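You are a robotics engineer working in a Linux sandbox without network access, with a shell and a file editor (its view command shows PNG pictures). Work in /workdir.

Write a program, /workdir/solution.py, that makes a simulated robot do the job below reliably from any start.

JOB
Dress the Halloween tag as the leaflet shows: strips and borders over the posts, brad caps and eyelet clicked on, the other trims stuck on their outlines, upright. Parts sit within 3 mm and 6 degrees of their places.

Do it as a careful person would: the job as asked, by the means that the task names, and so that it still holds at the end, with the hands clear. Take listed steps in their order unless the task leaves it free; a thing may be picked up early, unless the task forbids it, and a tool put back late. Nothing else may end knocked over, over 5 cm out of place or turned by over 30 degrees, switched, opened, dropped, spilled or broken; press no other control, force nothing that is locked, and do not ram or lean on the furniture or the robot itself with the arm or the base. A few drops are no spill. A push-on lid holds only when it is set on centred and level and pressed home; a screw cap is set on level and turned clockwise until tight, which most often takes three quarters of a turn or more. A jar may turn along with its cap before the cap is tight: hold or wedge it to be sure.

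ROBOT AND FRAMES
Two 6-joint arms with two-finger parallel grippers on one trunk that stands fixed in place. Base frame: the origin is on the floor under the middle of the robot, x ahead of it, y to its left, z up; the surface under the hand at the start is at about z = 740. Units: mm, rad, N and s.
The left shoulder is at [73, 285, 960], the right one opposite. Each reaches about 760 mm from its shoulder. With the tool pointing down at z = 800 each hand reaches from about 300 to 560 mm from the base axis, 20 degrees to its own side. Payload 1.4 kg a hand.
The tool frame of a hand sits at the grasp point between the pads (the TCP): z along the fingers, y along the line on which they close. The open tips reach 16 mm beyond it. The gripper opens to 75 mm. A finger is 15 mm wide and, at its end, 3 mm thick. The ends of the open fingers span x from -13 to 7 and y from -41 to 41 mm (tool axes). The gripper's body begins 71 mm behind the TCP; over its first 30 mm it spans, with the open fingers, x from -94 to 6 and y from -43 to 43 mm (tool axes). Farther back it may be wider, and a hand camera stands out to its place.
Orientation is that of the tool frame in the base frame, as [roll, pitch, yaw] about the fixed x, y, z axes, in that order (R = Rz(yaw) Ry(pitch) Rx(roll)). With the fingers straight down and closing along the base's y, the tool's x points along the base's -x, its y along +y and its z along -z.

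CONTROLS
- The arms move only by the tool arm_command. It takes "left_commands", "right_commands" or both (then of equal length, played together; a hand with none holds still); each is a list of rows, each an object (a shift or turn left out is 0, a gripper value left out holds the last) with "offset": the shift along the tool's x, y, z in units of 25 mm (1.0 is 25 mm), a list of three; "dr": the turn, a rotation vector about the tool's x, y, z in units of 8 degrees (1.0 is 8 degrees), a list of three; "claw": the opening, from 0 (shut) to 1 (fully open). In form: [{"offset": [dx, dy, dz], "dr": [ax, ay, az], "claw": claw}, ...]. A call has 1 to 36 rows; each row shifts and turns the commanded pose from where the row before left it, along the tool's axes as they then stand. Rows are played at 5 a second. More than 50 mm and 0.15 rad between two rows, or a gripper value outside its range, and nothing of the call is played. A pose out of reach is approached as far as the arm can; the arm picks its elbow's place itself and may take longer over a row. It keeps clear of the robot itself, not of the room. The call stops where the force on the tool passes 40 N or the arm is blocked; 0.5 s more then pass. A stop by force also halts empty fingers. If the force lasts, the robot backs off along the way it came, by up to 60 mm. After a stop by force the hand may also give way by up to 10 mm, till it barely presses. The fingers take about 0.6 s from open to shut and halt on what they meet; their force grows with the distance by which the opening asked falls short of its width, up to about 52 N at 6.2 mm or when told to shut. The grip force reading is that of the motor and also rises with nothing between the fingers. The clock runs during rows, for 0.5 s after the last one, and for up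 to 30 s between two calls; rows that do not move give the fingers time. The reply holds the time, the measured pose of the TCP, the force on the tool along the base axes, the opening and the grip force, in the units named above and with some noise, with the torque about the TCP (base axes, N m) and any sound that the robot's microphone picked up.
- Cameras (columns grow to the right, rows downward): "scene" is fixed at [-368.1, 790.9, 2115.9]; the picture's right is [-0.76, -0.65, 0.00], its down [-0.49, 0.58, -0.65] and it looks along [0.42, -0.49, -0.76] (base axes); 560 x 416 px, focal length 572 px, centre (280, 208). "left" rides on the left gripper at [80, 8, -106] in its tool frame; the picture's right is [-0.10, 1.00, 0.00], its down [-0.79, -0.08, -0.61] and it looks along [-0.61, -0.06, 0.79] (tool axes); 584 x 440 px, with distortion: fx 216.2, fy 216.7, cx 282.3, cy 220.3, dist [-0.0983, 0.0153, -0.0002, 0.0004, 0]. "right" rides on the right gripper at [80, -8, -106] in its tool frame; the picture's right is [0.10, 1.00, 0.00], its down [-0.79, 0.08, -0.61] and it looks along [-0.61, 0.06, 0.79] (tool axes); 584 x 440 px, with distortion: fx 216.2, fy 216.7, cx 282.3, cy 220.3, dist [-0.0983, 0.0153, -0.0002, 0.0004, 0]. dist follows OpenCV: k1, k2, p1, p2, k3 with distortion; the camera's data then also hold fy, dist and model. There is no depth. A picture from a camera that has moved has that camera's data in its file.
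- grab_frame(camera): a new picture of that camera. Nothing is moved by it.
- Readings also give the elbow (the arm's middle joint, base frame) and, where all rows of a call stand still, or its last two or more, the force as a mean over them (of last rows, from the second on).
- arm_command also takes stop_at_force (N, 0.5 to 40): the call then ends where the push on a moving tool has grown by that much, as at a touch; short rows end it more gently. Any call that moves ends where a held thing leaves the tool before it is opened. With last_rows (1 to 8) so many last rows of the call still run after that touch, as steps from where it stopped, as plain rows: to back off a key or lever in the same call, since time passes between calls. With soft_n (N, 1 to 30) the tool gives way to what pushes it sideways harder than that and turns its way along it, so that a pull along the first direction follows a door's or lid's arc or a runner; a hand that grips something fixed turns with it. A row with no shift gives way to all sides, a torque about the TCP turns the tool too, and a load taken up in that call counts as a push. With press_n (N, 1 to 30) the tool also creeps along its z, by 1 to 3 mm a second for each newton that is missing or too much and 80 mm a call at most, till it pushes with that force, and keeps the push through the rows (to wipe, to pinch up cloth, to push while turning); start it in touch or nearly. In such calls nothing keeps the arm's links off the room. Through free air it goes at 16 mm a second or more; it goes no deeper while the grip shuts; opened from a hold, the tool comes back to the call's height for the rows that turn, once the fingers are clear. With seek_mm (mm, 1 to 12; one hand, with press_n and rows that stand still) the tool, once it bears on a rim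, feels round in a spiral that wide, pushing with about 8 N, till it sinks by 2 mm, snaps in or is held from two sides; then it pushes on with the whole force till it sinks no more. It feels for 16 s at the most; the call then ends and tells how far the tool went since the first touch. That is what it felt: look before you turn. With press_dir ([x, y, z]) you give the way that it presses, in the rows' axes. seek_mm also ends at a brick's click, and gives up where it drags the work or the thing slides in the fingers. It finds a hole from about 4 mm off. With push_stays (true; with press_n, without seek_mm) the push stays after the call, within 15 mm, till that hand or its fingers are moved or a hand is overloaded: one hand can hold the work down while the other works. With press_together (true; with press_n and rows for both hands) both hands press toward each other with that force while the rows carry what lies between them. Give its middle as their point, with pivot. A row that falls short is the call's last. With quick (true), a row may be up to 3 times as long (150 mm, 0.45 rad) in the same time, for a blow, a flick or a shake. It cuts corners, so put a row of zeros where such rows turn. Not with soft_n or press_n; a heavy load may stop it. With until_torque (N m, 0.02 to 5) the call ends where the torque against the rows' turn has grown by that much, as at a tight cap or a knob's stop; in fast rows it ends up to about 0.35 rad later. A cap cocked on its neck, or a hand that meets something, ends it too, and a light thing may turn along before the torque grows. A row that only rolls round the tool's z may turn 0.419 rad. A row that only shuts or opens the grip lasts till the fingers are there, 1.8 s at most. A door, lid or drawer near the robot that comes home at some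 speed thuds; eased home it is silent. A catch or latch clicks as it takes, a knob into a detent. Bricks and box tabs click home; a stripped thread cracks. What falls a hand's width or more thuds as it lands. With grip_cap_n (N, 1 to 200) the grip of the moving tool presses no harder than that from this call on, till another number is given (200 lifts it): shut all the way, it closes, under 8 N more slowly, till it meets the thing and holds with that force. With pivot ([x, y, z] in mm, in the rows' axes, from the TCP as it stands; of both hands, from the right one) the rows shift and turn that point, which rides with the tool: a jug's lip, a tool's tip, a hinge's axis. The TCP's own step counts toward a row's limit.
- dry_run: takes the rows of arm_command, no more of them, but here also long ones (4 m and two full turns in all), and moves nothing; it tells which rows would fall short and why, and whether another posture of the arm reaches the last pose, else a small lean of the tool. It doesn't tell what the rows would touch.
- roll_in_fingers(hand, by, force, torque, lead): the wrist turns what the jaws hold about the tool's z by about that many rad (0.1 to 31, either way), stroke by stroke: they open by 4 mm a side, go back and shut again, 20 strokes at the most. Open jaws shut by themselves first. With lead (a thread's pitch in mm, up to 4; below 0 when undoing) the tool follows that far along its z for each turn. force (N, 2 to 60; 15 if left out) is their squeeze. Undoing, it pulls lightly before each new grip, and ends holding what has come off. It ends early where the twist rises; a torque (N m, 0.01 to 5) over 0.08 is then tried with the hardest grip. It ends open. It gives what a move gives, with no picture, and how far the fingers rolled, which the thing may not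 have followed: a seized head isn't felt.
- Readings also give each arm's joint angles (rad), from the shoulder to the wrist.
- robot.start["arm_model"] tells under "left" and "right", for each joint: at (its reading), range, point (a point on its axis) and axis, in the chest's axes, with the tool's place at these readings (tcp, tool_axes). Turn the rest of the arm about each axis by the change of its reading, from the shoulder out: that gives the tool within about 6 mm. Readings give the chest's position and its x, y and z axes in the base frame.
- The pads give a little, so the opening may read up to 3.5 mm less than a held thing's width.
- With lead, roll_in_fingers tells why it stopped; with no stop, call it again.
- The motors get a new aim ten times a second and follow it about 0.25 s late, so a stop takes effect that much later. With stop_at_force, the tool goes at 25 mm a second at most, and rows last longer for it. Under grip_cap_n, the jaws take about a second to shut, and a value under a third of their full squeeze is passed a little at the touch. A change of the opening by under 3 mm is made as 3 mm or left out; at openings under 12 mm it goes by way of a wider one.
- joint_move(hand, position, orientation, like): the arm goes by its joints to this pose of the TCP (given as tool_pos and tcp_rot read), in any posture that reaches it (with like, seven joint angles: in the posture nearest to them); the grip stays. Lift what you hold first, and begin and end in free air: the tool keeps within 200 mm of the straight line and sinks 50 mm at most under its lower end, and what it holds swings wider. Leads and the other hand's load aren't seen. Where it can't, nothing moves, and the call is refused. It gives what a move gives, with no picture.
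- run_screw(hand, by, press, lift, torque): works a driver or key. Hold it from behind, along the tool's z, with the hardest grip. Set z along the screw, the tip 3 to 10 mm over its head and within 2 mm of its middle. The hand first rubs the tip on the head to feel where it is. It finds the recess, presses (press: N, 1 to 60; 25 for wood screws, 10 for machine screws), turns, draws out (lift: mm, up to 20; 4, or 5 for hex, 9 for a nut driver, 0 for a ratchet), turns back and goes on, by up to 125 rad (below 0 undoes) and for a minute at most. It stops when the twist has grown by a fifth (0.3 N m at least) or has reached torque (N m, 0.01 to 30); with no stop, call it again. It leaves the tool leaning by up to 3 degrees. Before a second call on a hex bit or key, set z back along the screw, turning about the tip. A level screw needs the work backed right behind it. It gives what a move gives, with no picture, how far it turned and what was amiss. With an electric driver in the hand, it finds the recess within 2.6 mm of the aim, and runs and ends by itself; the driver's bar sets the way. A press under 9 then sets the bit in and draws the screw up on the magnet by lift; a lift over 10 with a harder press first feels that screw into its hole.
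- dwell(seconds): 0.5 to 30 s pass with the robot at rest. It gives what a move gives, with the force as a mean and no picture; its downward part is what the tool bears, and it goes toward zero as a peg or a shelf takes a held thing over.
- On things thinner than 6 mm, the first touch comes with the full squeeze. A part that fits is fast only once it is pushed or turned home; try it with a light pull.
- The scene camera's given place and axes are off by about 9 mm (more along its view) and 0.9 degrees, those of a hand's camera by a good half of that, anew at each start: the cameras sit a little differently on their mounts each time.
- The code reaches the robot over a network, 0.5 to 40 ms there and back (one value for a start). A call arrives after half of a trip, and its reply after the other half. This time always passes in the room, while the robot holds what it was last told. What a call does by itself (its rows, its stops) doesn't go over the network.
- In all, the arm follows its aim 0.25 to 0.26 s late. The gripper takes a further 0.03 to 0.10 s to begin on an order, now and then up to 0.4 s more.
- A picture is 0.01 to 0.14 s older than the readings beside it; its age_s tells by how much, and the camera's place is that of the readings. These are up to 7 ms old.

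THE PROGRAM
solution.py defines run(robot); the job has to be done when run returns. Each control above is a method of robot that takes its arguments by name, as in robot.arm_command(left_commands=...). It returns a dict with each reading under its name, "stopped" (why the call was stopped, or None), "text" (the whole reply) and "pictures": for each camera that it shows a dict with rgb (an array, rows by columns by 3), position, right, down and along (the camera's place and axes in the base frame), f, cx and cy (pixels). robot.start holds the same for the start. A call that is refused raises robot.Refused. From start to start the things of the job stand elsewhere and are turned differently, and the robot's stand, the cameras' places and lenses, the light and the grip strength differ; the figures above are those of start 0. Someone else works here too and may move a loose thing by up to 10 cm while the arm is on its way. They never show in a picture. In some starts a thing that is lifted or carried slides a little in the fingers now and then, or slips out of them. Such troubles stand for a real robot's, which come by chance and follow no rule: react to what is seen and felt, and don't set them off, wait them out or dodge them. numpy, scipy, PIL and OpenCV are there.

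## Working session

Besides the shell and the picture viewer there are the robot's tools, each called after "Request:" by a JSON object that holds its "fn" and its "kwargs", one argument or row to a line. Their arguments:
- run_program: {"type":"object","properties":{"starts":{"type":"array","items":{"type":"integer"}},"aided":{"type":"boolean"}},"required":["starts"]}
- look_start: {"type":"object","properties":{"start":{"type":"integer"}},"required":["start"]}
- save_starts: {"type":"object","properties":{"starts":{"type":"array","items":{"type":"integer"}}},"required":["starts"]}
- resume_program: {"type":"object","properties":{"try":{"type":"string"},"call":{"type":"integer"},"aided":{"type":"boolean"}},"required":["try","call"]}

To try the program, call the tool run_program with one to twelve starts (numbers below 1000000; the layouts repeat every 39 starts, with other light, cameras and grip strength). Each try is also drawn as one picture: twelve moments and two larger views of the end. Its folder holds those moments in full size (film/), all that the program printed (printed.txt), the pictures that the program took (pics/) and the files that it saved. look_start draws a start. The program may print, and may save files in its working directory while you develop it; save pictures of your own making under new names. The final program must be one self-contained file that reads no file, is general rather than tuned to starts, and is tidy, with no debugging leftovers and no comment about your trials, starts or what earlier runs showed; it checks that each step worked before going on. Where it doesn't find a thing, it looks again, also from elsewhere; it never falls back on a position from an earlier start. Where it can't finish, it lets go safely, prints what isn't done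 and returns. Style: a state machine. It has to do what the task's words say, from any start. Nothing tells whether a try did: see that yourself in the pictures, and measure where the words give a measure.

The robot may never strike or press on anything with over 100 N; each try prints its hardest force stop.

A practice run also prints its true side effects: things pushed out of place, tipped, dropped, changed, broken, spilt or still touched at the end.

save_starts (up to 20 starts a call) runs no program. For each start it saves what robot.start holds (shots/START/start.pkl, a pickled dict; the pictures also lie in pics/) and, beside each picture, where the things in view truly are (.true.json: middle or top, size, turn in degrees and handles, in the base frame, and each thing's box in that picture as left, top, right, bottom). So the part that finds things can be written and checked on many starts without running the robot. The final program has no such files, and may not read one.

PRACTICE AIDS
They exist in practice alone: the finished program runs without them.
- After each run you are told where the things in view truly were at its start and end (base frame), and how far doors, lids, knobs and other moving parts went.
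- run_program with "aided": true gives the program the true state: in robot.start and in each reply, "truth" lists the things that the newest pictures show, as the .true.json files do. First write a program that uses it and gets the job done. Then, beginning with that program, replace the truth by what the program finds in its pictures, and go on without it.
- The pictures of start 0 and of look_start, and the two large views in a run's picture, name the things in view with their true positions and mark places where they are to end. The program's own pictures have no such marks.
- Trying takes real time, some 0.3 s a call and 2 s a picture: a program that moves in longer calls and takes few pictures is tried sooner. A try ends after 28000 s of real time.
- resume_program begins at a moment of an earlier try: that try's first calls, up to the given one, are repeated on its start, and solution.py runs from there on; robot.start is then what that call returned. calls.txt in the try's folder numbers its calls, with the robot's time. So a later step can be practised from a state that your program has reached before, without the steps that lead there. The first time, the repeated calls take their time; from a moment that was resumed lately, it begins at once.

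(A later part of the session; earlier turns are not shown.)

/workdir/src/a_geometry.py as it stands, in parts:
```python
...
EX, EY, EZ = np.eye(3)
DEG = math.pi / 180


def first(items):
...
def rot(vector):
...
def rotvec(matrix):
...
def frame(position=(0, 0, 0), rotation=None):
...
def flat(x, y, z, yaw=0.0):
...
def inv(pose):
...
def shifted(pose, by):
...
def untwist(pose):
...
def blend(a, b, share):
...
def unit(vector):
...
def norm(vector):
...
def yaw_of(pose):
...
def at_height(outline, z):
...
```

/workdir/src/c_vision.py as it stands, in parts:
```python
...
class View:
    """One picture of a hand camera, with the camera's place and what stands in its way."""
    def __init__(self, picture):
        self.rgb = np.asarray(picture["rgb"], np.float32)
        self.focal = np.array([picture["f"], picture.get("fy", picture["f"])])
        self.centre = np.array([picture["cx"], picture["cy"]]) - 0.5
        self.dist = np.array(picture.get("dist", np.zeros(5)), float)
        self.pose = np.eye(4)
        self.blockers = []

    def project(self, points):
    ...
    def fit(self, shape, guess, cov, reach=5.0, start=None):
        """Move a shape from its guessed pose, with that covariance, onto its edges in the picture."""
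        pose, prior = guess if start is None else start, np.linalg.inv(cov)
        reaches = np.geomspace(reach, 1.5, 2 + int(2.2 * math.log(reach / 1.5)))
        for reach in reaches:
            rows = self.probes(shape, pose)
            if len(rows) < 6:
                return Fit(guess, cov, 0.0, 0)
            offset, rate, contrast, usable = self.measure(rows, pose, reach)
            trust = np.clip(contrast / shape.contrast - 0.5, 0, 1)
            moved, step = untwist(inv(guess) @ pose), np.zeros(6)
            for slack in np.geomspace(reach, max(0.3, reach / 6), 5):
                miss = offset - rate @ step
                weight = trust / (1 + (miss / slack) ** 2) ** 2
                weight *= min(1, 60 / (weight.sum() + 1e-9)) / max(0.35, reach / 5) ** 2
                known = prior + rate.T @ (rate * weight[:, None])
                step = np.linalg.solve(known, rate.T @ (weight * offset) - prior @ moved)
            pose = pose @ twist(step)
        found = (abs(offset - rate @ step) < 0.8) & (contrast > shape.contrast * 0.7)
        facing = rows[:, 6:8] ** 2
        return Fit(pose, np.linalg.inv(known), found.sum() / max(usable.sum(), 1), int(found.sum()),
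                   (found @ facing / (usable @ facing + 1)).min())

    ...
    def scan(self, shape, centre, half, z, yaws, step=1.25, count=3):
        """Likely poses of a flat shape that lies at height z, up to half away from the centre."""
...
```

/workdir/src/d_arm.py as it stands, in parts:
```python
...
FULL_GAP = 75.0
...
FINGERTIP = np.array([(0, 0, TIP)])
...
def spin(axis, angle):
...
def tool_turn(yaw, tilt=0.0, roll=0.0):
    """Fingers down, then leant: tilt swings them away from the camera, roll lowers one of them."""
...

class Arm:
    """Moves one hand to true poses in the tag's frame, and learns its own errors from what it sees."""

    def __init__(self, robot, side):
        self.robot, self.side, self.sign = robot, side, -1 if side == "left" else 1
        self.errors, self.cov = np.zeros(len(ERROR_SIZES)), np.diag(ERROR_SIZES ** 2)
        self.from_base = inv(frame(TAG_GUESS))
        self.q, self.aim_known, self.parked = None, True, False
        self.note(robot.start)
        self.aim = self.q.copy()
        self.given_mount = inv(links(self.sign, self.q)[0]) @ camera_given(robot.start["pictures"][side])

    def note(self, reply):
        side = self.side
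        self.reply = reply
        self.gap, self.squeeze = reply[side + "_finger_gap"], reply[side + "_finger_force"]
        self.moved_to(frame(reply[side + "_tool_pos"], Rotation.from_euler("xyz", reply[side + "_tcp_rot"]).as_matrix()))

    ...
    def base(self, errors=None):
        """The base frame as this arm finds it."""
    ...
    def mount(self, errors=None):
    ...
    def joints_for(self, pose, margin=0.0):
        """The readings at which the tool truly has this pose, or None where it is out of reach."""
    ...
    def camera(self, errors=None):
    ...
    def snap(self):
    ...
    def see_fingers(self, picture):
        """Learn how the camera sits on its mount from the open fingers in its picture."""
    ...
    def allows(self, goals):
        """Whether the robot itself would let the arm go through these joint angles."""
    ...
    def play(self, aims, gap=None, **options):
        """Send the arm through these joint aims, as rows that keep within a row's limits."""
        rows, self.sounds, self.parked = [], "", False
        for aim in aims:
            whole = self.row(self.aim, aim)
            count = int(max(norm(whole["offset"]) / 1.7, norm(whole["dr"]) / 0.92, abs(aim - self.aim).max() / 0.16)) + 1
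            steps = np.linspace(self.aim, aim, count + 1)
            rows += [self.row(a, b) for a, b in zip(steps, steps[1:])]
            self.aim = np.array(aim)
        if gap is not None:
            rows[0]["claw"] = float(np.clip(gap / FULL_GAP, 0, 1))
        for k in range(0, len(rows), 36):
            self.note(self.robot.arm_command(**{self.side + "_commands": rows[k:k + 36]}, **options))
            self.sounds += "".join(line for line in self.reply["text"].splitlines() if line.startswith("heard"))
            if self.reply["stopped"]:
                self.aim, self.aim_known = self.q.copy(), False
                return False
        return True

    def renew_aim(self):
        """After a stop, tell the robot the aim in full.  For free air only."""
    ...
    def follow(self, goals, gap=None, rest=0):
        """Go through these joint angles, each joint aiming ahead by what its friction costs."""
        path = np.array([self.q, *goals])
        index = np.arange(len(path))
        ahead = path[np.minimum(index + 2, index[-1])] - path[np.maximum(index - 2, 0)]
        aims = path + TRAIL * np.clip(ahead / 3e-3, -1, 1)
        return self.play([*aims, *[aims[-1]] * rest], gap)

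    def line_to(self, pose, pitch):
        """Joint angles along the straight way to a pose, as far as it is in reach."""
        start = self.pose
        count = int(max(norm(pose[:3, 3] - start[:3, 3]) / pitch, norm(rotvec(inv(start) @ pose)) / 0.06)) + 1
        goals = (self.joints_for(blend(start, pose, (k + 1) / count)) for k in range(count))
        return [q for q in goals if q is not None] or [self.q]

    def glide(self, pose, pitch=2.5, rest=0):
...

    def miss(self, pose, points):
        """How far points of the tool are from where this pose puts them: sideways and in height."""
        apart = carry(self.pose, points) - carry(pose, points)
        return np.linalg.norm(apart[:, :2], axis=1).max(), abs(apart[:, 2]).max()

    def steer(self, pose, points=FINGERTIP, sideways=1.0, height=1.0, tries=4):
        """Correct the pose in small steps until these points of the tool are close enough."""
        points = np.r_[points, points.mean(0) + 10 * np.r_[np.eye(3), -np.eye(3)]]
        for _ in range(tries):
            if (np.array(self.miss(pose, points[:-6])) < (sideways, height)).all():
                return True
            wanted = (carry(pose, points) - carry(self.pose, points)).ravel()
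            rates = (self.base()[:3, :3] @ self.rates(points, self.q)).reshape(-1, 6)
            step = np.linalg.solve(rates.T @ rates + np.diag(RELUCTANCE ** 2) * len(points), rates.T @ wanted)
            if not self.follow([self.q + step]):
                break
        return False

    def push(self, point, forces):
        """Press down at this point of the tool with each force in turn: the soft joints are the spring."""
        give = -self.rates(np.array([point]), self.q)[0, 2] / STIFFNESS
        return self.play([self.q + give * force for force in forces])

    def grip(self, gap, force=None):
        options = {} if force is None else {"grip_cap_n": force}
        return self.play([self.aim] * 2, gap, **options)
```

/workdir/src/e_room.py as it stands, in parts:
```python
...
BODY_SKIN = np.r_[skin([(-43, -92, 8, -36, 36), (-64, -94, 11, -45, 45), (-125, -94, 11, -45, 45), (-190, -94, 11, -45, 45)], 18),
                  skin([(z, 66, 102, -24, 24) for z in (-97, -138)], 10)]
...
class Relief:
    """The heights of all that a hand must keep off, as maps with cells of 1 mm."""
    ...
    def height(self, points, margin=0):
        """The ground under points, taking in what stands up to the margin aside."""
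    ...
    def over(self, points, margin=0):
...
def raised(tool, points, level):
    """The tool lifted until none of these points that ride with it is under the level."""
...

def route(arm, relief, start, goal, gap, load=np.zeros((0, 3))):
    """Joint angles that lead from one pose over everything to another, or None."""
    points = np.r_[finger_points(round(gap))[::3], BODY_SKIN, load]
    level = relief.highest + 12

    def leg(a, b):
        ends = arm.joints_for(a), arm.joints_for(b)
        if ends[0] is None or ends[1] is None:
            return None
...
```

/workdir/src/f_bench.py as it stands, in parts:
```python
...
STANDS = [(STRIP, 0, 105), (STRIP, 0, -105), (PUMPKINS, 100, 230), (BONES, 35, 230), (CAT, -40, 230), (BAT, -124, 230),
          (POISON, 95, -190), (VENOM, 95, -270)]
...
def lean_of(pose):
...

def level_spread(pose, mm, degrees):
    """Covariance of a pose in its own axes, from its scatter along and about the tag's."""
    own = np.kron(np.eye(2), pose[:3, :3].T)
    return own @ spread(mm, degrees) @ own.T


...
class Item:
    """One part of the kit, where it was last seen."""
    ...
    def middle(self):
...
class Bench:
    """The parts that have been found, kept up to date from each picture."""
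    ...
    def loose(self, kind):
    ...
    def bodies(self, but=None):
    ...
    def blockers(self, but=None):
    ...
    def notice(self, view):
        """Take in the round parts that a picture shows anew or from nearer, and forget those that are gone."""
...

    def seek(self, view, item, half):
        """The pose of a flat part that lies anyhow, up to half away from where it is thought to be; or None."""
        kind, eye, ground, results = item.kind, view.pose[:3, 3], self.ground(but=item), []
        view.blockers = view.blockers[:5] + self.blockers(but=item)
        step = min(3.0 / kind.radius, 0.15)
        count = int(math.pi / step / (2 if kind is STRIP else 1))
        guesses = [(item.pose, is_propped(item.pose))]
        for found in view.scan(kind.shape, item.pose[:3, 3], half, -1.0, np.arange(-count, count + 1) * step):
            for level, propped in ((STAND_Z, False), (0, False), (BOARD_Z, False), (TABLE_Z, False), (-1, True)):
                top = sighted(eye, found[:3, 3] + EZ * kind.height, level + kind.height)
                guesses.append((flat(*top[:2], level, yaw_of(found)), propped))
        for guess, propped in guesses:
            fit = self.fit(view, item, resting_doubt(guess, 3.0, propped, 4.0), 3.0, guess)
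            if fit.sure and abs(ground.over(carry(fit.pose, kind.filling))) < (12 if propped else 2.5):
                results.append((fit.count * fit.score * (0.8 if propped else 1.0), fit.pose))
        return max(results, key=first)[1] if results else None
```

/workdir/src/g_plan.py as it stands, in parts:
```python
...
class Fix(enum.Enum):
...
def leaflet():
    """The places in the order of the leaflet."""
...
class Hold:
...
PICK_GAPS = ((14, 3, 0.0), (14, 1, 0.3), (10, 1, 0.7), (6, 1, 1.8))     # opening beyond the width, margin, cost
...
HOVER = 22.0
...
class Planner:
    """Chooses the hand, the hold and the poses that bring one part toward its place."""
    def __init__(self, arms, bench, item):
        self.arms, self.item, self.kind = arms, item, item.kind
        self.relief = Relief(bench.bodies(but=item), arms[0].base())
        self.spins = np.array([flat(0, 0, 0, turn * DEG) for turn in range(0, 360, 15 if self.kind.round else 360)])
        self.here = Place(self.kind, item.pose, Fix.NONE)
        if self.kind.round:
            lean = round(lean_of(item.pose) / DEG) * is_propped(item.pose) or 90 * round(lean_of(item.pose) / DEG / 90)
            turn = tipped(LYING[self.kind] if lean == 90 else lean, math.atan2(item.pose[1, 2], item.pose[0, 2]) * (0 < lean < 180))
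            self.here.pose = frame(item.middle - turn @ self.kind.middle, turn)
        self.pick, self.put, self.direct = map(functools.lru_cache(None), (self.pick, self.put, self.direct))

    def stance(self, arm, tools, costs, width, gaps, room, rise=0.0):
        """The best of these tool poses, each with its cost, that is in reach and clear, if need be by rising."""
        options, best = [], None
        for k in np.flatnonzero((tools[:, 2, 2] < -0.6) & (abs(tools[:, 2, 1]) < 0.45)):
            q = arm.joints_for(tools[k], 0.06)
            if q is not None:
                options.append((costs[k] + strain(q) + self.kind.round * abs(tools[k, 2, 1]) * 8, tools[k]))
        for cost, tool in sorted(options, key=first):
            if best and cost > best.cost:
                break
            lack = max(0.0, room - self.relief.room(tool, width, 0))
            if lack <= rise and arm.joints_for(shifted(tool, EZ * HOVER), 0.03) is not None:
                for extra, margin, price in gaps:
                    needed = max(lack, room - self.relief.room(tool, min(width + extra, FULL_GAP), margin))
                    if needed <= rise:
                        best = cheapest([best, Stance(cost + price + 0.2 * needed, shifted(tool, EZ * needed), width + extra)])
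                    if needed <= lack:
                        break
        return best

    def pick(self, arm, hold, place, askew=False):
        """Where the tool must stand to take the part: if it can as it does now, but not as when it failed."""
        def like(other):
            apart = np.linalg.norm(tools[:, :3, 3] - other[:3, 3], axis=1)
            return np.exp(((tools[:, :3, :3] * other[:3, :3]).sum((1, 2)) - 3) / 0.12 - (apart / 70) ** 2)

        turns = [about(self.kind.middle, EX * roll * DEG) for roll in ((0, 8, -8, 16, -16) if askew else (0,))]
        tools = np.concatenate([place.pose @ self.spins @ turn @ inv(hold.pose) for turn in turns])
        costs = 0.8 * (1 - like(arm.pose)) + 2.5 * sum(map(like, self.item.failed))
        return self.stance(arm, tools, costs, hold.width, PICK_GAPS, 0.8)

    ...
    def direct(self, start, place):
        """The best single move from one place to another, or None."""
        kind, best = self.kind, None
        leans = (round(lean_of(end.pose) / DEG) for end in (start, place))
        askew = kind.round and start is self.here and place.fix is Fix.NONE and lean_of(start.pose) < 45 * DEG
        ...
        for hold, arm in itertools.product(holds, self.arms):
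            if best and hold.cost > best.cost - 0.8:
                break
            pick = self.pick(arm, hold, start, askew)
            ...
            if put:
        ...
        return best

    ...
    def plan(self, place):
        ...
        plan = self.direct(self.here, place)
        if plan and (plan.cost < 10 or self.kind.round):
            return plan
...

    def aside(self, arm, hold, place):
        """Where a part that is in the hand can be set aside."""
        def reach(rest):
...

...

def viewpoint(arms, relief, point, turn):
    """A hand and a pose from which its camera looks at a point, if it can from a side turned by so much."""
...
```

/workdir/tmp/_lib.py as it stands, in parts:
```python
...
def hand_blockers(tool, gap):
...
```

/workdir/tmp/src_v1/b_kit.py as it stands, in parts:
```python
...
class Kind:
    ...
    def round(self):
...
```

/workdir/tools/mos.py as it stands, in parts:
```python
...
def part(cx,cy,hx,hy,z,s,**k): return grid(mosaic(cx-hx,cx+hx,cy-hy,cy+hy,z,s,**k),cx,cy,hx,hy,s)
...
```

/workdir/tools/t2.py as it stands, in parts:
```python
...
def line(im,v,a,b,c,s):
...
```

```bash
cd /workdir && python3 - <<'E'
p='/workdir/src/c_vision.py'; s=open(p).read()
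s=s.replace("(found @ facing / (usable @ facing + 1)).min())","((found @ facing + 1) / (usable @ facing + 1)).min())")
open(p,'w').write(s)

p='/workdir/src/d_arm.py'; s=open(p).read()
s=s.replace('''        self.q, self.aim_known, self.parked = None, True, False
''','''        self.q, self.aim_known, self.parked, self.snapped = None, True, False, False
''')
s=s.replace('''        self.gap, self.squeeze = reply[side + "_finger_gap"], reply[side + "_finger_force"]
''','''        self.gap = reply[side + "_finger_gap"]
        self.snapped |= any(line.startswith("heard") and "snap" in line for line in reply.get("text", "").splitlines())
''')
s=s.replace('''        rows, self.sounds, self.parked = [], "", False
''','''        rows, self.parked = [], False
''')
s=s.replace('''            self.sounds += "".join(line for line in self.reply["text"].splitlines() if line.startswith("heard"))
            if self.reply["stopped"]:
                self.aim, self.aim_known = self.q.copy(), False
                return False
        return True
''','''            if self.reply["stopped"]:
                self.aim, self.aim_known = self.q.copy(), False
                raise Setback(self.reply["stopped"])
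''')
s=s.replace('''class Arm:
''','''class Setback(Exception):
    """Something has not gone as planned."""


class Arm:
''')
a=s.index("    def line_to(self"); b=s.index("    def miss(self")
s=s[:a]+'''    def glide(self, *poses, pitch=2.5, gap=None, rest=0):
        """Go straight from pose to pose, so many mm a row, as far as they are in reach."""
        goals = []
        for start, end in zip((self.pose, *poses), poses):
            count = int(max(norm(end[:3, 3] - start[:3, 3]) / pitch, norm(rotvec(inv(start) @ end)) / 0.06)) + 1
            goals += [self.joints_for(blend(start, end, (k + 1) / count)) for k in range(count)]
        self.follow([q for q in goals if q is not None] or [self.q], gap, rest)

'''+s[b:]
s=s.replace("        return self.play([*aims, *[aims[-1]] * rest], gap)","        self.play([*aims, *[aims[-1]] * rest], gap)")
s=s.replace('''                return True
            wanted''','''                return
            wanted''').replace('''            if not self.follow([self.q + step]):
                break
        return False
''','''            self.follow([self.q + step])
''')
s=s.replace("        return self.play([self.q + give * force for force in forces])","        self.play([self.q + give * force for force in forces])")
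s=s.replace("        return self.play([self.aim] * 2, gap, **options)","        self.play([self.aim] * 3, gap, **options)")
open(p,'w').write(s)

p='/workdir/src/f_bench.py'; s=open(p).read()
s=s.replace('''def level_spread(pose, mm, degrees):
    """Covariance of a pose in its own axes, from its scatter along and about the tag's."""
    own = np.kron(np.eye(2), pose[:3, :3].T)
''','''def level_spread(pose, mm, degrees, yaw=0.0):
    """Covariance of a pose in its own axes, from its scatter along and about level axes with this yaw."""
    own = np.kron(np.eye(2), pose[:3, :3].T @ rot(EZ * yaw))
''')
s=s.replace('''    def seek(self, view, item, half):
        """The pose of a flat part that lies anyhow, up to half away from where it is thought to be; or None."""''','''    def seek(self, view, item, centre):
        """The pose of a flat part that lies anyhow around this point, or None."""''')
s=s.replace("view.scan(kind.shape, item.pose[:3, 3], half, -1.0,","view.scan(kind.shape, centre, 115, -1.0,")
s+='''
    def confirm(self, view, item):
        """Find a part anew in a picture that was aimed at it; tell whether it is there."""
        item.distance = math.inf
        self.notice(view)
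        if not item.kind.round:
            pose = self.seek(view, item, item.pose[:3, 3])
            item.pose = item.pose if pose is None else pose
            return pose is not None
        return item in self.items and item.distance < math.inf
'''
open(p,'w').write(s)

p='/workdir/src/g_plan.py'; s=open(p).read()
s=s.replace('''        def like(other):
            apart = np.linalg.norm(tools[:, :3, 3] - other[:3, 3], axis=1)
            return np.exp(((tools[:, :3, :3] * other[:3, :3]).sum((1, 2)) - 3) / 0.12 - (apart / 70) ** 2)

        turns''','''        turns''').replace('''        """Where the tool must stand to take the part: if it can as it does now, but not as when it failed."""''','''        """Where the tool must stand to take the part."""''')
s=s.replace('''        costs = 0.8 * (1 - like(arm.pose)) + 2.5 * sum(map(like, self.item.failed))
        return self.stance(arm, tools, costs, hold.width, PICK_GAPS, 0.8)''','''        return self.stance(arm, tools, 0.0, hold.width, PICK_GAPS, 0.8)''')
s=s.replace('''        """The best of these tool poses, each with its cost, that is in reach and clear, if need be by rising."""
        options, best = [], None
''','''        """The best of these tool poses that is in reach and clear, if need be by rising.

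        It is better for being like the pose that the hand has, and worse for being like one that has failed.
        """
        def like(other):
            apart = np.linalg.norm(tools[:, :3, 3] - other[:3, 3], axis=1)
            return np.exp(((tools[:, :3, :3] * other[:3, :3]).sum((1, 2)) - 3) / 0.12 - (apart / 90) ** 2)

        options, best = [], None
        costs = costs + 0.6 * (1 - like(self.poses[arm])) + 2.5 * sum(map(like, self.item.failed))
''')
s=s.replace('''        self.arms, self.item, self.kind = arms, item, item.kind
''','''        self.arms, self.item, self.kind = arms, item, item.kind
        self.poses = {arm: arm.pose for arm in arms}
''')
s=s.replace("plan.cost < 10 or","plan.cost < 10.5 or").replace("hold.cost > best.cost - 0.8","hold.cost > best.cost - 1.0")
open(p,'w').write(s)
E
cat > src/h_job.py <<'E'


# ---------------------------------------------------------------- the job

class State(enum.Enum):
    WAKE = "find the tag and learn each arm's errors"
    CHOOSE = "take up the next place on the leaflet"
    SEARCH = "look for parts that are not known"
    APPROACH = "go over the part and find it anew"
    GRIP = "take it and see how it sits in the fingers"
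    CARRY = "bring it over its place"
    SEAT = "lower it over its posts or into its hole"
    CLICK = "press it home"
    LAY = "lay it on its outline and press it on, or set it aside"
    RELEASE = "let go"
    CHECK = "see that it sits right"
    RECOVER = "get clear after a setback"
    INSPECT = "look over the whole tag"
    FINISH = "take the hands away and report"
    DONE = "nothing is left"


PARKS = {"left": (250, 480, 960), "right": (260, -370, 960)}        # in the base frame
# Poses for the left hand, mirrored for the right: place, yaw, tilt and roll in degrees.
TAG_SEEKING = (((340, 150, 920), -25, 10, 0), ((380, 200, 900), -60, 10, 0), ((340, 40, 920), 0, 10, 0))    # base frame
LESSONS = (((-70, 150, 140), -10, -5, 0), ((-100, 170, 80), -85, 5, 0), ((0, 30, 55), -60, 20, 0),
           ((-20, 30, 55), 0, 15, 0), ((-40, 10, 55), -35, -10, 15))
LOOKOUTS = at_height([*itertools.product((-150, -10, 130), (-380, -240, -100, 70, 230)), (215, -290)], BOARD_Z)
HOPS = ((0, 0), (0, 0), (1.6, 0), (-1.6, 0), (0, 1.4), (0, -1.4), (3, 0), (-3, 0))      # along and across the camera's view
RAMP = np.array([0.3, 0.55, 0.8, 1, 1, 1, 0.6, 0.2, 0])
TRIES = 24              # approaches for one place


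def mirror_pose(arm, place, yaw, tilt, roll):
    side = -arm.sign
    return frame(np.multiply(place, (1, side, 1)), tool_turn(side * yaw * DEG, tilt * DEG, side * roll * DEG))


def hover_over(tool, load=NO_POINTS):
    return raised(shifted(tool, EZ * HOVER), np.r_[FINGERTIP, BODY_SKIN, load], POST_HEIGHT + 7)


def heading_of(tool):
    return math.atan2(-tool[0, 1], tool[1, 1])


class Job:
    """The state machine: one method for each state, which gives the next."""

    def __init__(self, robot):
        self.robot, self.arms = robot, [Arm(robot, "left"), Arm(robot, "right")]
        self.bench, self.places = Bench(), leaflet()
        self.bench.items = [Item(kind, flat(x, y, STAND_Z)) for kind, x, y in STANDS]
        self.missing, self.lookouts, self.rounds, self.setbacks = [], [], 0, 0
        self.arm, self.awake = self.arms[0], False
        self.place = self.item = self.plan = self.hold = self.goal = self.opening = None

    def run(self):
        state = State.WAKE
        while state is not State.DONE:
            try:
                state = getattr(self, state.name.lower())()
            except (Setback, self.robot.Refused) as why:
                print(f"Setback in {state.name.lower()}: {why}")
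                self.setbacks += 1
                state = State.RECOVER if self.setbacks < 60 and state is not State.FINISH else State.FINISH

    # -- moving and looking

    def load(self):
        return carry(self.hold.pose, self.item.kind.corners) if self.hold else NO_POINTS

    def move(self, arm, pose, gap=None):
        """Take a hand over everything to a pose."""
        self.arm = arm
        relief = Relief(self.bench.bodies(but=self.hold and self.item), arm.base())
        goals = route(arm, relief, arm.pose, pose, max(arm.gap, gap or 0), self.load())
        if not goals or not arm.allows(goals):
            raise Setback(f"the {arm.side} hand has no way there")
        arm.follow(goals, gap, rest=1)
        if abs(arm.q - goals[-1]).max() > 0.03:
            arm.aim_known = False
            arm.renew_aim()

    def park(self, arm):
        if not arm.parked:
            self.move(arm, arm.base() @ frame(PARKS[arm.side], tool_turn(-arm.sign * 25 * DEG, 10 * DEG)))
            arm.parked = True

    def travel(self, arm, pose, gap=None):
        """The other hand makes way, then this one goes."""
        self.park(self.arms[arm is self.arms[0]])
        self.move(arm, pose, gap)

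    def look(self, learn=True, search=0):
        """A picture from the working hand, set right by the tag where that is in view."""
        view = self.arm.snap()
        if self.hold:
            self.item.pose = self.arm.pose @ self.hold.pose
        view.blockers += self.bench.blockers()
        view.anchored = self.arm.see_tag(view, search, learn) is not None
        return view

    def look_at(self, point, turn=0):
        arm, pose = viewpoint(self.arms, Relief(self.bench.bodies(), self.arm.base()), point, turn)
        if arm is None:
            return None
        self.travel(arm, pose, FULL_GAP)
        return self.look()

    def see_hold(self, mm, degrees, learn=True):
        """Look how the part sits in the fingers; the scatter is along the view, across it and in height."""
        view = self.look(learn)
        tool = view.pose @ inv(self.arm.mount())
        self.item.pose = tool @ self.hold.pose
        fit = self.bench.fit(view, self.item, level_spread(self.item.pose, mm, degrees, heading_of(tool)), 4.0)
        if fit.sure:
            self.item.pose, self.hold = fit.pose, Hold(inv(tool) @ fit.pose, self.hold.width)
        return fit.sure

    def still_held(self):
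        if abs(self.arm.gap - self.hold.width + 1) > 3:
            raise Setback(f"the {self.item.kind.name} is not between the fingers")

    def align(self, pose):
        """Bring the held part to a pose in the air, as closely as the arm can."""
        arm, kind = self.arm, self.item.kind
        arm.glide(pose @ inv(self.hold.pose))
        arm.steer(pose @ inv(self.hold.pose), carry(self.hold.pose, kind.anchors), 1.0, 1.2, 4)
        self.still_held()
        self.see_hold(0.3, 0.4)
        arm.steer(pose @ inv(self.hold.pose), carry(self.hold.pose, kind.anchors), 0.7, 1.0, 6)

    def new_round(self, near):
        """List the points to look at for parts, beginning with this one."""
        self.lookouts = [near, *sorted(LOOKOUTS, key=lambda point: norm(point - near))]
        self.rounds += 1

    def lose(self, item):
        self.bench.items = [other for other in self.bench.items if other is not item]
        self.missing += [item] * (not item.kind.round)
        self.new_round(np.r_[item.middle[:2], BOARD_Z])

    def fault(self, view, place):
        """By how much a placed part is off, as a share of what is allowed; None if it cannot be seen."""
        item = place.item
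        fit = self.bench.fit(view, item, level_spread(item.pose, (2, 2, 1.5 if place.fix is Fix.POSTS else 0.4), 2.5), 3.5)
        if not (fit.sure and view.anchored):
            return None
        item.pose = fit.pose
        turn = lean_of(fit.pose) if item.kind.round else norm(rotvec(inv(place.pose) @ fit.pose))
        high = (carry(fit.pose, item.kind.anchors) - carry(place.pose, item.kind.anchors))[:, 2].max()
        return max(norm(fit.pose[:3, 3] - place.pose[:3, 3]) / 3, turn / (6 * DEG), high / 3)

    # -- the states

    def wake(self):
        found = {}
        for arm in self.arms:
            picture = self.robot.start["pictures"][arm.side]
            arm.see_fingers(picture)
            view = View(picture)
            view.pose, view.blockers = arm.camera(), hand_blockers(arm.pose, arm.gap)
            found[arm] = arm.see_tag(view, 200) is not None
        for arm in self.arms:
            for pose in TAG_SEEKING:
                if not found[arm]:
                    self.travel(arm, arm.base() @ mirror_pose(arm, *pose))
                    found[arm] = self.look(search=200).anchored
            if not found[arm]:
                print(f"The {arm.side} hand cannot find the tag.")
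                return State.FINISH
            for count, lesson in enumerate(LESSONS):
                pose, home = mirror_pose(arm, *lesson), carry(arm.base(), (350, -220 * arm.sign, 880))
                poses = (shifted(pose, unit(home - pose[:3, 3]) * step) for step in range(0, 220, 18))
                relief = Relief(self.bench.bodies(), arm.base())
                for pose in poses:
                    if arm.joints_for(pose, 0.08) is not None and relief.room(pose, FULL_GAP, 5) > 5:
                        self.travel(arm, pose)
                        view = self.look(search=60 * (count < 2))
                        if view.anchored:
                            self.bench.notice(view)
                        break
        self.awake = True
        self.new_round(np.array([-90.0, -270.0, BOARD_Z]))
        return State.CHOOSE

    def choose(self):
        todo = [place for place in self.places if place.item is None]
        if not todo or todo[0].tries >= TRIES:
            return State.FINISH if todo else State.INSPECT
        self.place = place = todo[0]
        kinds = [place.kind for place in todo]
        if self.lookouts and any(len(self.bench.loose(kind)) < kinds.count(kind) for kind in kinds):
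            return State.SEARCH
        self.lookouts, items = [], sorted(self.bench.loose(place.kind), key=lambda item: norm(item.middle - place.pose[:3, 3]))
        for self.item in items:
            self.plan = Planner(self.arms, self.bench, self.item).plan(place)
            if self.plan:
                return State.APPROACH
        print(f"No {place.kind.name} is in {'reach' if items else 'sight'}; looking again.")
        place.tries += TRIES // 4
        for item in items:
            self.lose(item)
        if not items:
            self.new_round(place.pose[:3, 3])
        return State.CHOOSE

    def search(self):
        point = self.lookouts.pop(0)
        view = self.look_at(point, (0, 0, 60, -60)[self.rounds % 4])
        if view:
            for item in list(self.missing):
                pose = self.bench.seek(view, item, point)
                if pose is not None:
                    item.pose = pose
                    self.missing.remove(item)
                    self.bench.items.append(item)
            self.bench.notice(view)
        return State.CHOOSE

    def approach(self):
        item, old = self.item, self.plan
        self.place.tries += 1
        self.travel(old.arm, hover_over(old.pick.tool), old.pick.gap)
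        if not self.bench.confirm(self.look(), item) or item.kind is not self.place.kind:
            print(f"The {self.place.kind.name} is not where it was.")
            if item.kind is self.place.kind:
                item.failed.append(old.pick.tool)
                self.lose(item)
            return State.CHOOSE
        planner = Planner(self.arms, self.bench, item)
        self.plan = plan = planner.again(old, self.place)
        if plan is None or self.place.tries > TRIES:
            return State.CHOOSE
        change = inv(old.pick.tool) @ plan.pick.tool
        return State.GRIP if plan.arm is old.arm and norm(change[:3, 3]) < 14 and norm(rotvec(change)) < 17 * DEG else State.APPROACH

    def grip(self):
        arm, item, tool, hold = self.arm, self.item, self.plan.pick.tool, self.plan.hold
        pads = np.array([(0, side * hold.width / 2, TIP) for side in (1, -1)])
        arm.glide(shifted(tool, EZ * 18), pitch=5, gap=self.plan.pick.gap)
        arm.steer(shifted(tool, EZ * 18), pads, 2.0, 6.0)
        arm.glide(tool)
        arm.steer(tool, pads, 1.2, 0.6)
        item.pose = tool @ hold.pose
        fit = self.bench.fit(self.look(learn=False), item, level_spread(item.pose, (2, 2, 0.4), 1.0), 3.0)
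        if fit.sure:
            tool = shifted(tool, (fit.pose[:3, 3] - item.pose[:3, 3]) * (1, 1, 0))
            arm.steer(tool, pads, 1.8, 0.8)
        slip = (tool[:3, 3] - arm.pose[:3, 3]) @ tool[:3, :3] * (1, 0, 1)
        arm.grip(0, item.kind.squeeze)
        if abs(arm.gap - hold.width + 1) > 3:
            raise Setback(f"the fingers have not closed on the {item.kind.name}")
        self.hold = Hold(shifted(hold.pose, slip), hold.width)
        arm.glide(shifted(arm.pose, EZ * 8), pitch=2.5)
        arm.glide(hover_over(tool, self.load()), pitch=5)
        self.still_held()
        self.see_hold((1.5, 0.7, 0.7), (1.0, 2.5, 1.0))
        return State.CARRY

    def carry(self):
        arm, before = self.arm, self.hold
        planner = Planner(self.arms, self.bench, self.item)
        put = planner.put(arm, self.hold, self.plan.place, -0.3)
        if put is None:
            raise Setback(f"the {self.item.kind.name} sits badly in the fingers")
        self.goal, self.opening = put.tool @ self.hold.pose, put.gap
        self.travel(arm, hover_over(put.tool, self.load()))
        self.still_held()
        self.see_hold(0.5, 0.7)
        change = inv(before.pose) @ self.hold.pose
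        if norm(change[:3, 3]) > 2 or norm(rotvec(change)) > 3 * DEG:
            return State.CARRY
        return State.SEAT if self.plan.place.fix in (Fix.POSTS, Fix.CLICK) else State.LAY

    def seat(self):
        arm, kind = self.arm, self.item.kind
        top, arm.snapped = 0.0 if kind is EYELET else POST_HEIGHT, False
        for hop in HOPS:
            goal = shifted(self.goal, rot(EZ * heading_of(arm.pose)) @ (*hop, 0))
            self.align(shifted(goal, EZ * (top + 1.8 - carry(goal, kind.anchors)[:, 2].min())))
            arm.glide(goal @ inv(self.hold.pose), pitch=1.0, rest=1)
            for pressed in (False, True):
                if pressed:
                    arm.push(carry(self.hold.pose, kind.anchors.mean(0)), (3, 5, 5, 2))
                self.still_held()
                self.see_hold(0.4, (0.7, 0.7 if kind.round else 3.0, 0.7), learn=False)
                if arm.snapped or carry(self.item.pose, kind.anchors)[:, 2].max() < top - (2.0 if pressed else 3.0):
                    return State.CLICK if self.plan.place.fix is Fix.CLICK else State.RELEASE
            arm.glide(shifted(arm.pose, EZ * 4))
        raise Setback(f"the {kind.name} does not go {Fix.POSTS.value if top else 'into its hole'}")

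    def click(self):
        for force in (24, 28, 32) if self.item.kind is EYELET else (19, 23, 27):
            if not self.arm.snapped:
                self.arm.push(carry(self.hold.pose, self.item.kind.middle), RAMP * force)
        if not self.arm.snapped:
            raise Setback(f"the {self.item.kind.name} does not click")
        return State.RELEASE

    def lay(self):
        arm, kind = self.arm, self.item.kind
        if self.plan.place.fix is Fix.NONE:
            arm.glide(shifted(self.goal, EZ * 4) @ inv(self.hold.pose), pitch=4)
            arm.glide(shifted(self.goal, EZ * -0.7) @ inv(self.hold.pose), pitch=1.5, rest=1)
            return State.RELEASE
        for last in (False, False, True):
            self.align(shifted(self.goal, EZ * 2.2))
            arm.glide(shifted(self.goal, -EZ) @ inv(self.hold.pose), pitch=1.0, rest=1)
            self.still_held()
            self.see_hold(0.3, 0.5, learn=False)
            if last or norm((self.item.pose - self.goal)[:2, 3]) < 1.5:
                break
        arm.push(carry(self.hold.pose, kind.middle), (2, 4, 6, 6, 3, 1))
        return State.RELEASE

    def release(self):
        arm, place = self.arm, self.plan.place
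        self.still_held()
        arm.aim, _ = arm.aim, arm.play([arm.q])
        self.hold = None
        self.item.pose = self.goal if place.fix is Fix.NONE else place.pose
        arm.grip(self.opening)
        arm.glide(shifted(arm.pose, EZ * 12), pitch=2.5)
        arm.glide(hover_over(arm.pose), pitch=6, rest=1)
        if place.fix is Fix.NONE:
            self.item.distance = math.inf
            self.bench.notice(self.look())
            if self.item not in self.bench.items:
                self.lose(self.item)
            return State.CHOOSE
        place.item, self.item.placed = self.item, True
        return State.CHOOSE if place.fix is Fix.CLICK else State.CHECK

    def check(self):
        place, item = self.place, self.item
        fault = self.fault(self.look(), place) if self.arm.pose[2, 2] < -0.88 else None
        for turn in (0, 60):
            if fault is None or turn == 0 and fault > 0.55:
                view = self.look_at(place.pose[:3, 3], turn)
                fault = view and self.fault(view, place)
        if fault is None or fault > (0.75 if place.tries < 6 else 0.9):
            print(f"The {item.kind.name} is not right; taking it again.")
            place.item, item.placed = None, False
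        return State.CHOOSE

    def recover(self):
        arm = self.arm
        if self.item and self.plan:
            self.item.failed.append(self.goal @ inv(self.hold.pose) if self.hold and self.goal is not None else self.plan.pick.tool)
        if self.hold and abs(arm.gap - self.hold.width + 1) > 3:
            self.item.pose, self.hold = arm.pose @ self.hold.pose, None
            self.lose(self.item)
        if not self.hold and self.plan and arm.gap < self.plan.pick.gap - 3:
            arm.grip(self.plan.pick.gap)
        arm.glide(hover_over(shifted(arm.pose, EZ * (8 - HOVER)), self.load()), pitch=4)
        arm.renew_aim()
        if not self.hold:
            return State.CHOOSE if self.awake else State.WAKE
        self.still_held()
        self.see_hold(2.0, 8.0)
        self.item.pose = arm.pose @ self.hold.pose
        plan = Planner(self.arms, self.bench, self.item).aside(arm, self.hold, self.place)
        if plan is None:
            return State.FINISH
        self.plan = replace(plan, pick=self.plan.pick)
        return State.CARRY

    def inspect(self):
        faults = {}
        for point in ((-50, 0, 0), (30, 0, 0)):
            view = self.look_at(np.array(point, float))
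            for place in self.places:
                fault = view and place.fix is Fix.GLUE and self.fault(view, place)
                faults.setdefault(place, []).extend([fault] if fault else [])
        for place, found in faults.items():
            if place.fix is Fix.GLUE and (not found or np.mean(found) > 0.9):
                print(f"The {place.kind.name} has moved; taking it again.")
                place.item.placed, place.item = False, None
        return State.FINISH if all(place.item for place in self.places) else State.CHOOSE

    def finish(self):
        for arm in self.arms:
            with contextlib.suppress(Setback, self.robot.Refused):
                if self.hold and arm is self.arm:
                    room = Relief(self.bench.bodies(but=self.item)).over(carry(arm.pose, np.r_[self.load(), FINGERTIP]))
                    arm.glide(shifted(arm.pose, -EZ * room))
                    arm.grip(self.hold.width + 8)
                    self.hold = None
                    arm.glide(hover_over(arm.pose))
        for arm in self.arms:
            with contextlib.suppress(Setback, self.robot.Refused):
                self.park(arm)
        undone = [place for place in self.places if place.item is None]
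        print("\n".join(f"Not done: the {place.kind.name} is not {place.fix.value}." for place in undone) or "The tag is dressed.")
        return State.DONE


def run(robot):
    Job(robot).run()
E
python3 - <<'E'
p='/workdir/src/h_job.py'; s=open(p).read()
s=s.replace("        arm.aim, _ = arm.aim, arm.play([arm.q])\n","        arm.play([arm.q])\n")
open(p,'w').write(s)
p='/workdir/src/a_geometry.py'; s=open(p).read()
s=s.replace("DEG = math.pi / 180\n","DEG = math.pi / 180\nNO_POINTS = np.zeros((0, 3))\n")
open(p,'w').write(s)
p='/workdir/src/e_room.py'; s=open(p).read()
s=s.replace("load=np.zeros((0, 3))","load=NO_POINTS")
open(p,'w').write(s)
p='/workdir/src/c_vision.py'; s=open(p).read()
s=s.replace('''        self.pose = np.eye(4)
        self.blockers = []
''','''        self.pose, self.anchored = np.eye(4), False     # anchored: the tag has told the pose
        self.blockers = []
''')
open(p,'w').write(s)
p='/workdir/src/g_plan.py'; s=open(p).read()
s=s.replace('''    def aside(self''','''    def again(self, old, place):
        """The next move after a closer look; the rest that was chosen stays, if it is still free and needed."""
        rest = old.place
        if rest is not place and self.relief.over(carry(rest.pose, self.kind.filling), 5) > -1:
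            plan = self.direct(self.here, rest)
            if plan and not (self.kind.round and self.direct(self.here, place)):
                return plan
        return self.plan(place)

    def aside(self''')
open(p,'w').write(s)
E
cat > dev/trace.py <<'E'


# ---- development wrapper
import os,re,sys,time,pickle,builtins,traceback
np.set_printoptions(precision=1,suppress=True,linewidth=220)
LOGF=open('trace.txt','w'); VIEWS=[]; SUM=[]; T0=time.time(); CTX={}
def log(*a): builtins.print(*a,file=LOGF,flush=True)
def print(*a): log('!!',*a); SUM.append(' '.join(map(str,a))[:150])
def ytr(T):
    y=T[:3,1]; roll=math.asin(y[2]); yaw=math.atan2(-y[0],y[1]); M=(spin(2,yaw)@spin(0,roll)).T@T[:3,:3]; return '%d/%d/%d'%(round(yaw/DEG),round(math.atan2(M[0,2],-M[2,2])/DEG),round(roll/DEG))
def six(T): return untwist(T)*(1,1,1,57.3,57.3,57.3)
class Robo:
    def __init__(s,r): s.r=r; s.start=r.start; s.Refused=r.Refused; s.n=0; s.t=0; s.truth=None
    def __getattr__(s,name):
        def call(**k):
            if time.time()-T0>LIMIT: raise TimeoutError
            s.n+=1; t=time.time(); r=getattr(s.r,name)(**k)
            if r.get('truth') and name=='grab_frame': s.truth=r['truth']
            if name in('arm_command','joint_move'):
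                dt=r['t']-s.t; s.t=r['t']; h=[l for l in r['text'].splitlines() if l.startswith('heard')]
                if h or r['stopped']: log('   call',s.n,h,r['stopped'])
                if time.time()-t>25*dt+20: log('   SLOW call',s.n,'%.0f s for %.1f'%(time.time()-t,dt))
            if name=='dry_run' and 'every row is in reach' not in r['text']: log('   dry',r['text'][:300])
            return r
        return call
def wrap(cls,name,after):
    f=getattr(cls,name)
    def g(s,*a,**k):
        r=f(s,*a,**k); after(s,r,*a,**k); return r
    setattr(cls,name,g)
def truth_of(job,item):
    if not job.robot.truth or 'org' not in CTX: return ''
    T=[(norm(np.array(t['centre'])-CTX['org']-item.middle),t) for t in job.robot.truth if t['name'].split()[-1]==item.kind.name.split()[-1]]
    if not T: return ''
    t=min(T,key=first)[1]; mid=EZ*(11 if item.kind is EYELET else item.kind.height/2)
    return 'TRUE-est %s yaw %d tilt %d'%(np.array(t['centre'])-CTX['org']-carry(item.pose,mid),t['yaw'],t['tilt'])
def after_look(job,view,*a,**k):
    VIEWS.append(dict(n=job.robot.n,side=job.arm.side,state=CTX['state'],pose=view.pose.copy(),focal=view.focal,centre=view.centre,dist=view.dist,mount=job.arm.mount(),gap=job.arm.gap,tool=job.arm.pose,anchored=view.anchored,
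        items=[(i.kind.name,i.pose.copy(),i.placed) for i in job.bench.items],held=job.hold and job.item.kind.name,fits=[]))
    log('   look #%d %s tag=%s tool %s %s'%(job.robot.n,job.arm.side[0],CTX.get('tag'),job.arm.pose[:3,3],ytr(job.arm.pose)))
wrap(Job,'look',after_look)
_st=Arm.see_tag
def see_tag(s,view,*a,**k):
    before=view.pose@inv(s.mount()); f=_st(s,view,*a,**k); d=carry(view.pose@inv(s.mount()),(0,0,TIP))-carry(before,(0,0,TIP))
    CTX['tag']=f and '%.2f/%d d%s'%(f.score,f.count,d); return f
Arm.see_tag=see_tag
def after_fit(b,f,view,item,cov,slack,guess=None):
    if VIEWS: VIEWS[-1]['fits'].append((item.kind.name,f.pose.copy(),f.score,f.count))
    if guess is None: log('     fit %s %.2f/%.2f/%d moved %s -> %s lean %.1f yaw %.1f'%(item.kind.name,f.score,f.weakest,f.count,f.pose[:3,3]-item.pose[:3,3],f.pose[:3,3],lean_of(f.pose)/DEG,yaw_of(f.pose)/DEG))
wrap(Bench,'fit',after_fit)
wrap(Bench,'confirm',lambda b,r,view,item:log('     confirm',r,item.kind.name,item.pose[:3,3],'lean %.0f yaw %.0f'%(lean_of(item.pose)/DEG,(math.atan2(item.pose[1,2],item.pose[0,2]) if item.kind.round else yaw_of(item.pose))/DEG),truth_of(CTX['job'],item)))
wrap(Job,'see_hold',lambda j,r,*a,**k:log('     hold',r,six(j.hold.pose)[:3],'anchors',carry(j.item.pose,j.item.kind.anchors)[:2].ravel(),'gap',j.arm.gap,truth_of(j,j.item)))
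wrap(Job,'fault',lambda j,r,view,place:log('     fault',place.kind.name,r and round(r,2),truth_of(j,place.item)))
_steer=Arm.steer
def steer(s,pose,points=FINGERTIP,*a):
    n=s.robot.n; m=s.miss(pose,points); _steer(s,pose,points,*a); log('     steer %d: %s -> %s'%(s.robot.n-n,np.array(m),np.array(s.miss(pose,points))))
Arm.steer=steer
def state_wrap(name):
    f=getattr(Job,name)
    def g(j):
        CTX['state']=name; CTX['job']=j; x=''
        if name=='approach': p=j.plan; x='%s %s at %s %s gap %.0f cost %.1f to %s %s'%(j.item.kind.name,p.arm.side,p.pick.tool[:3,3],ytr(p.pick.tool),p.pick.gap,p.cost,p.place.fix.name,p.place.pose[:3,3])
        if name in('seat','lay'): x='goal %s %s open %.0f'%(j.goal[:3,3],ytr(j.goal@inv(j.hold.pose)),j.opening)
        if name=='choose': x=' '.join('%s(%d,%d,%d)'%(i.kind.name[:3],*i.pose[:2,3],lean_of(i.pose)/DEG) for i in j.bench.items if i.kind.round and not i.placed); x=x*(x!=CTX.get('x')); CTX['x']=x or CTX.get('x')
        log('[%d t%.0f r%.0f c%.0f] %s %s'%(j.robot.n,j.robot.t,time.time()-T0,time.process_time(),name.upper(),x)); return f(j)
    setattr(Job,name,g)
for st in State:
    if st is not State.DONE: state_wrap(st.name.lower())
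LIMIT=2700
def run(robot):
    m=re.search(r'start(\d+)',os.getcwd()); sys.path.insert(0,'/workdir/tools')
    if m:
        from lay import ORG
        CTX['org']=ORG[int(m.group(1))%39]
    job=Job(Robo(robot))
    try: job.run()
    except Exception: log(traceback.format_exc()); SUM.append(traceback.format_exc()[-600:])
    finally:
        pickle.dump(VIEWS,open('views.pkl','wb'))
        builtins.print('\n'.join(SUM[:14])); builtins.print('calls %d sim %.0f real %.0f cpu %.0f'%(job.robot.n,job.robot.t,time.time()-T0,time.process_time()),'tries',[p.tries for p in job.places])
E
cat src/*.py dev/trace.py > solution.py && python3 -m pyflakes solution.py 2>/dev/null | head; python3 -c "import solution" && python3 tools/g1.py "[0]"
```

```text
0 [390. -15.] t 1/0.6 via(-113,-98,92) eyel r c13.0 12/0/0>150/0/0 | eyel r c10.4 -30/-33/0>45/47/0
```

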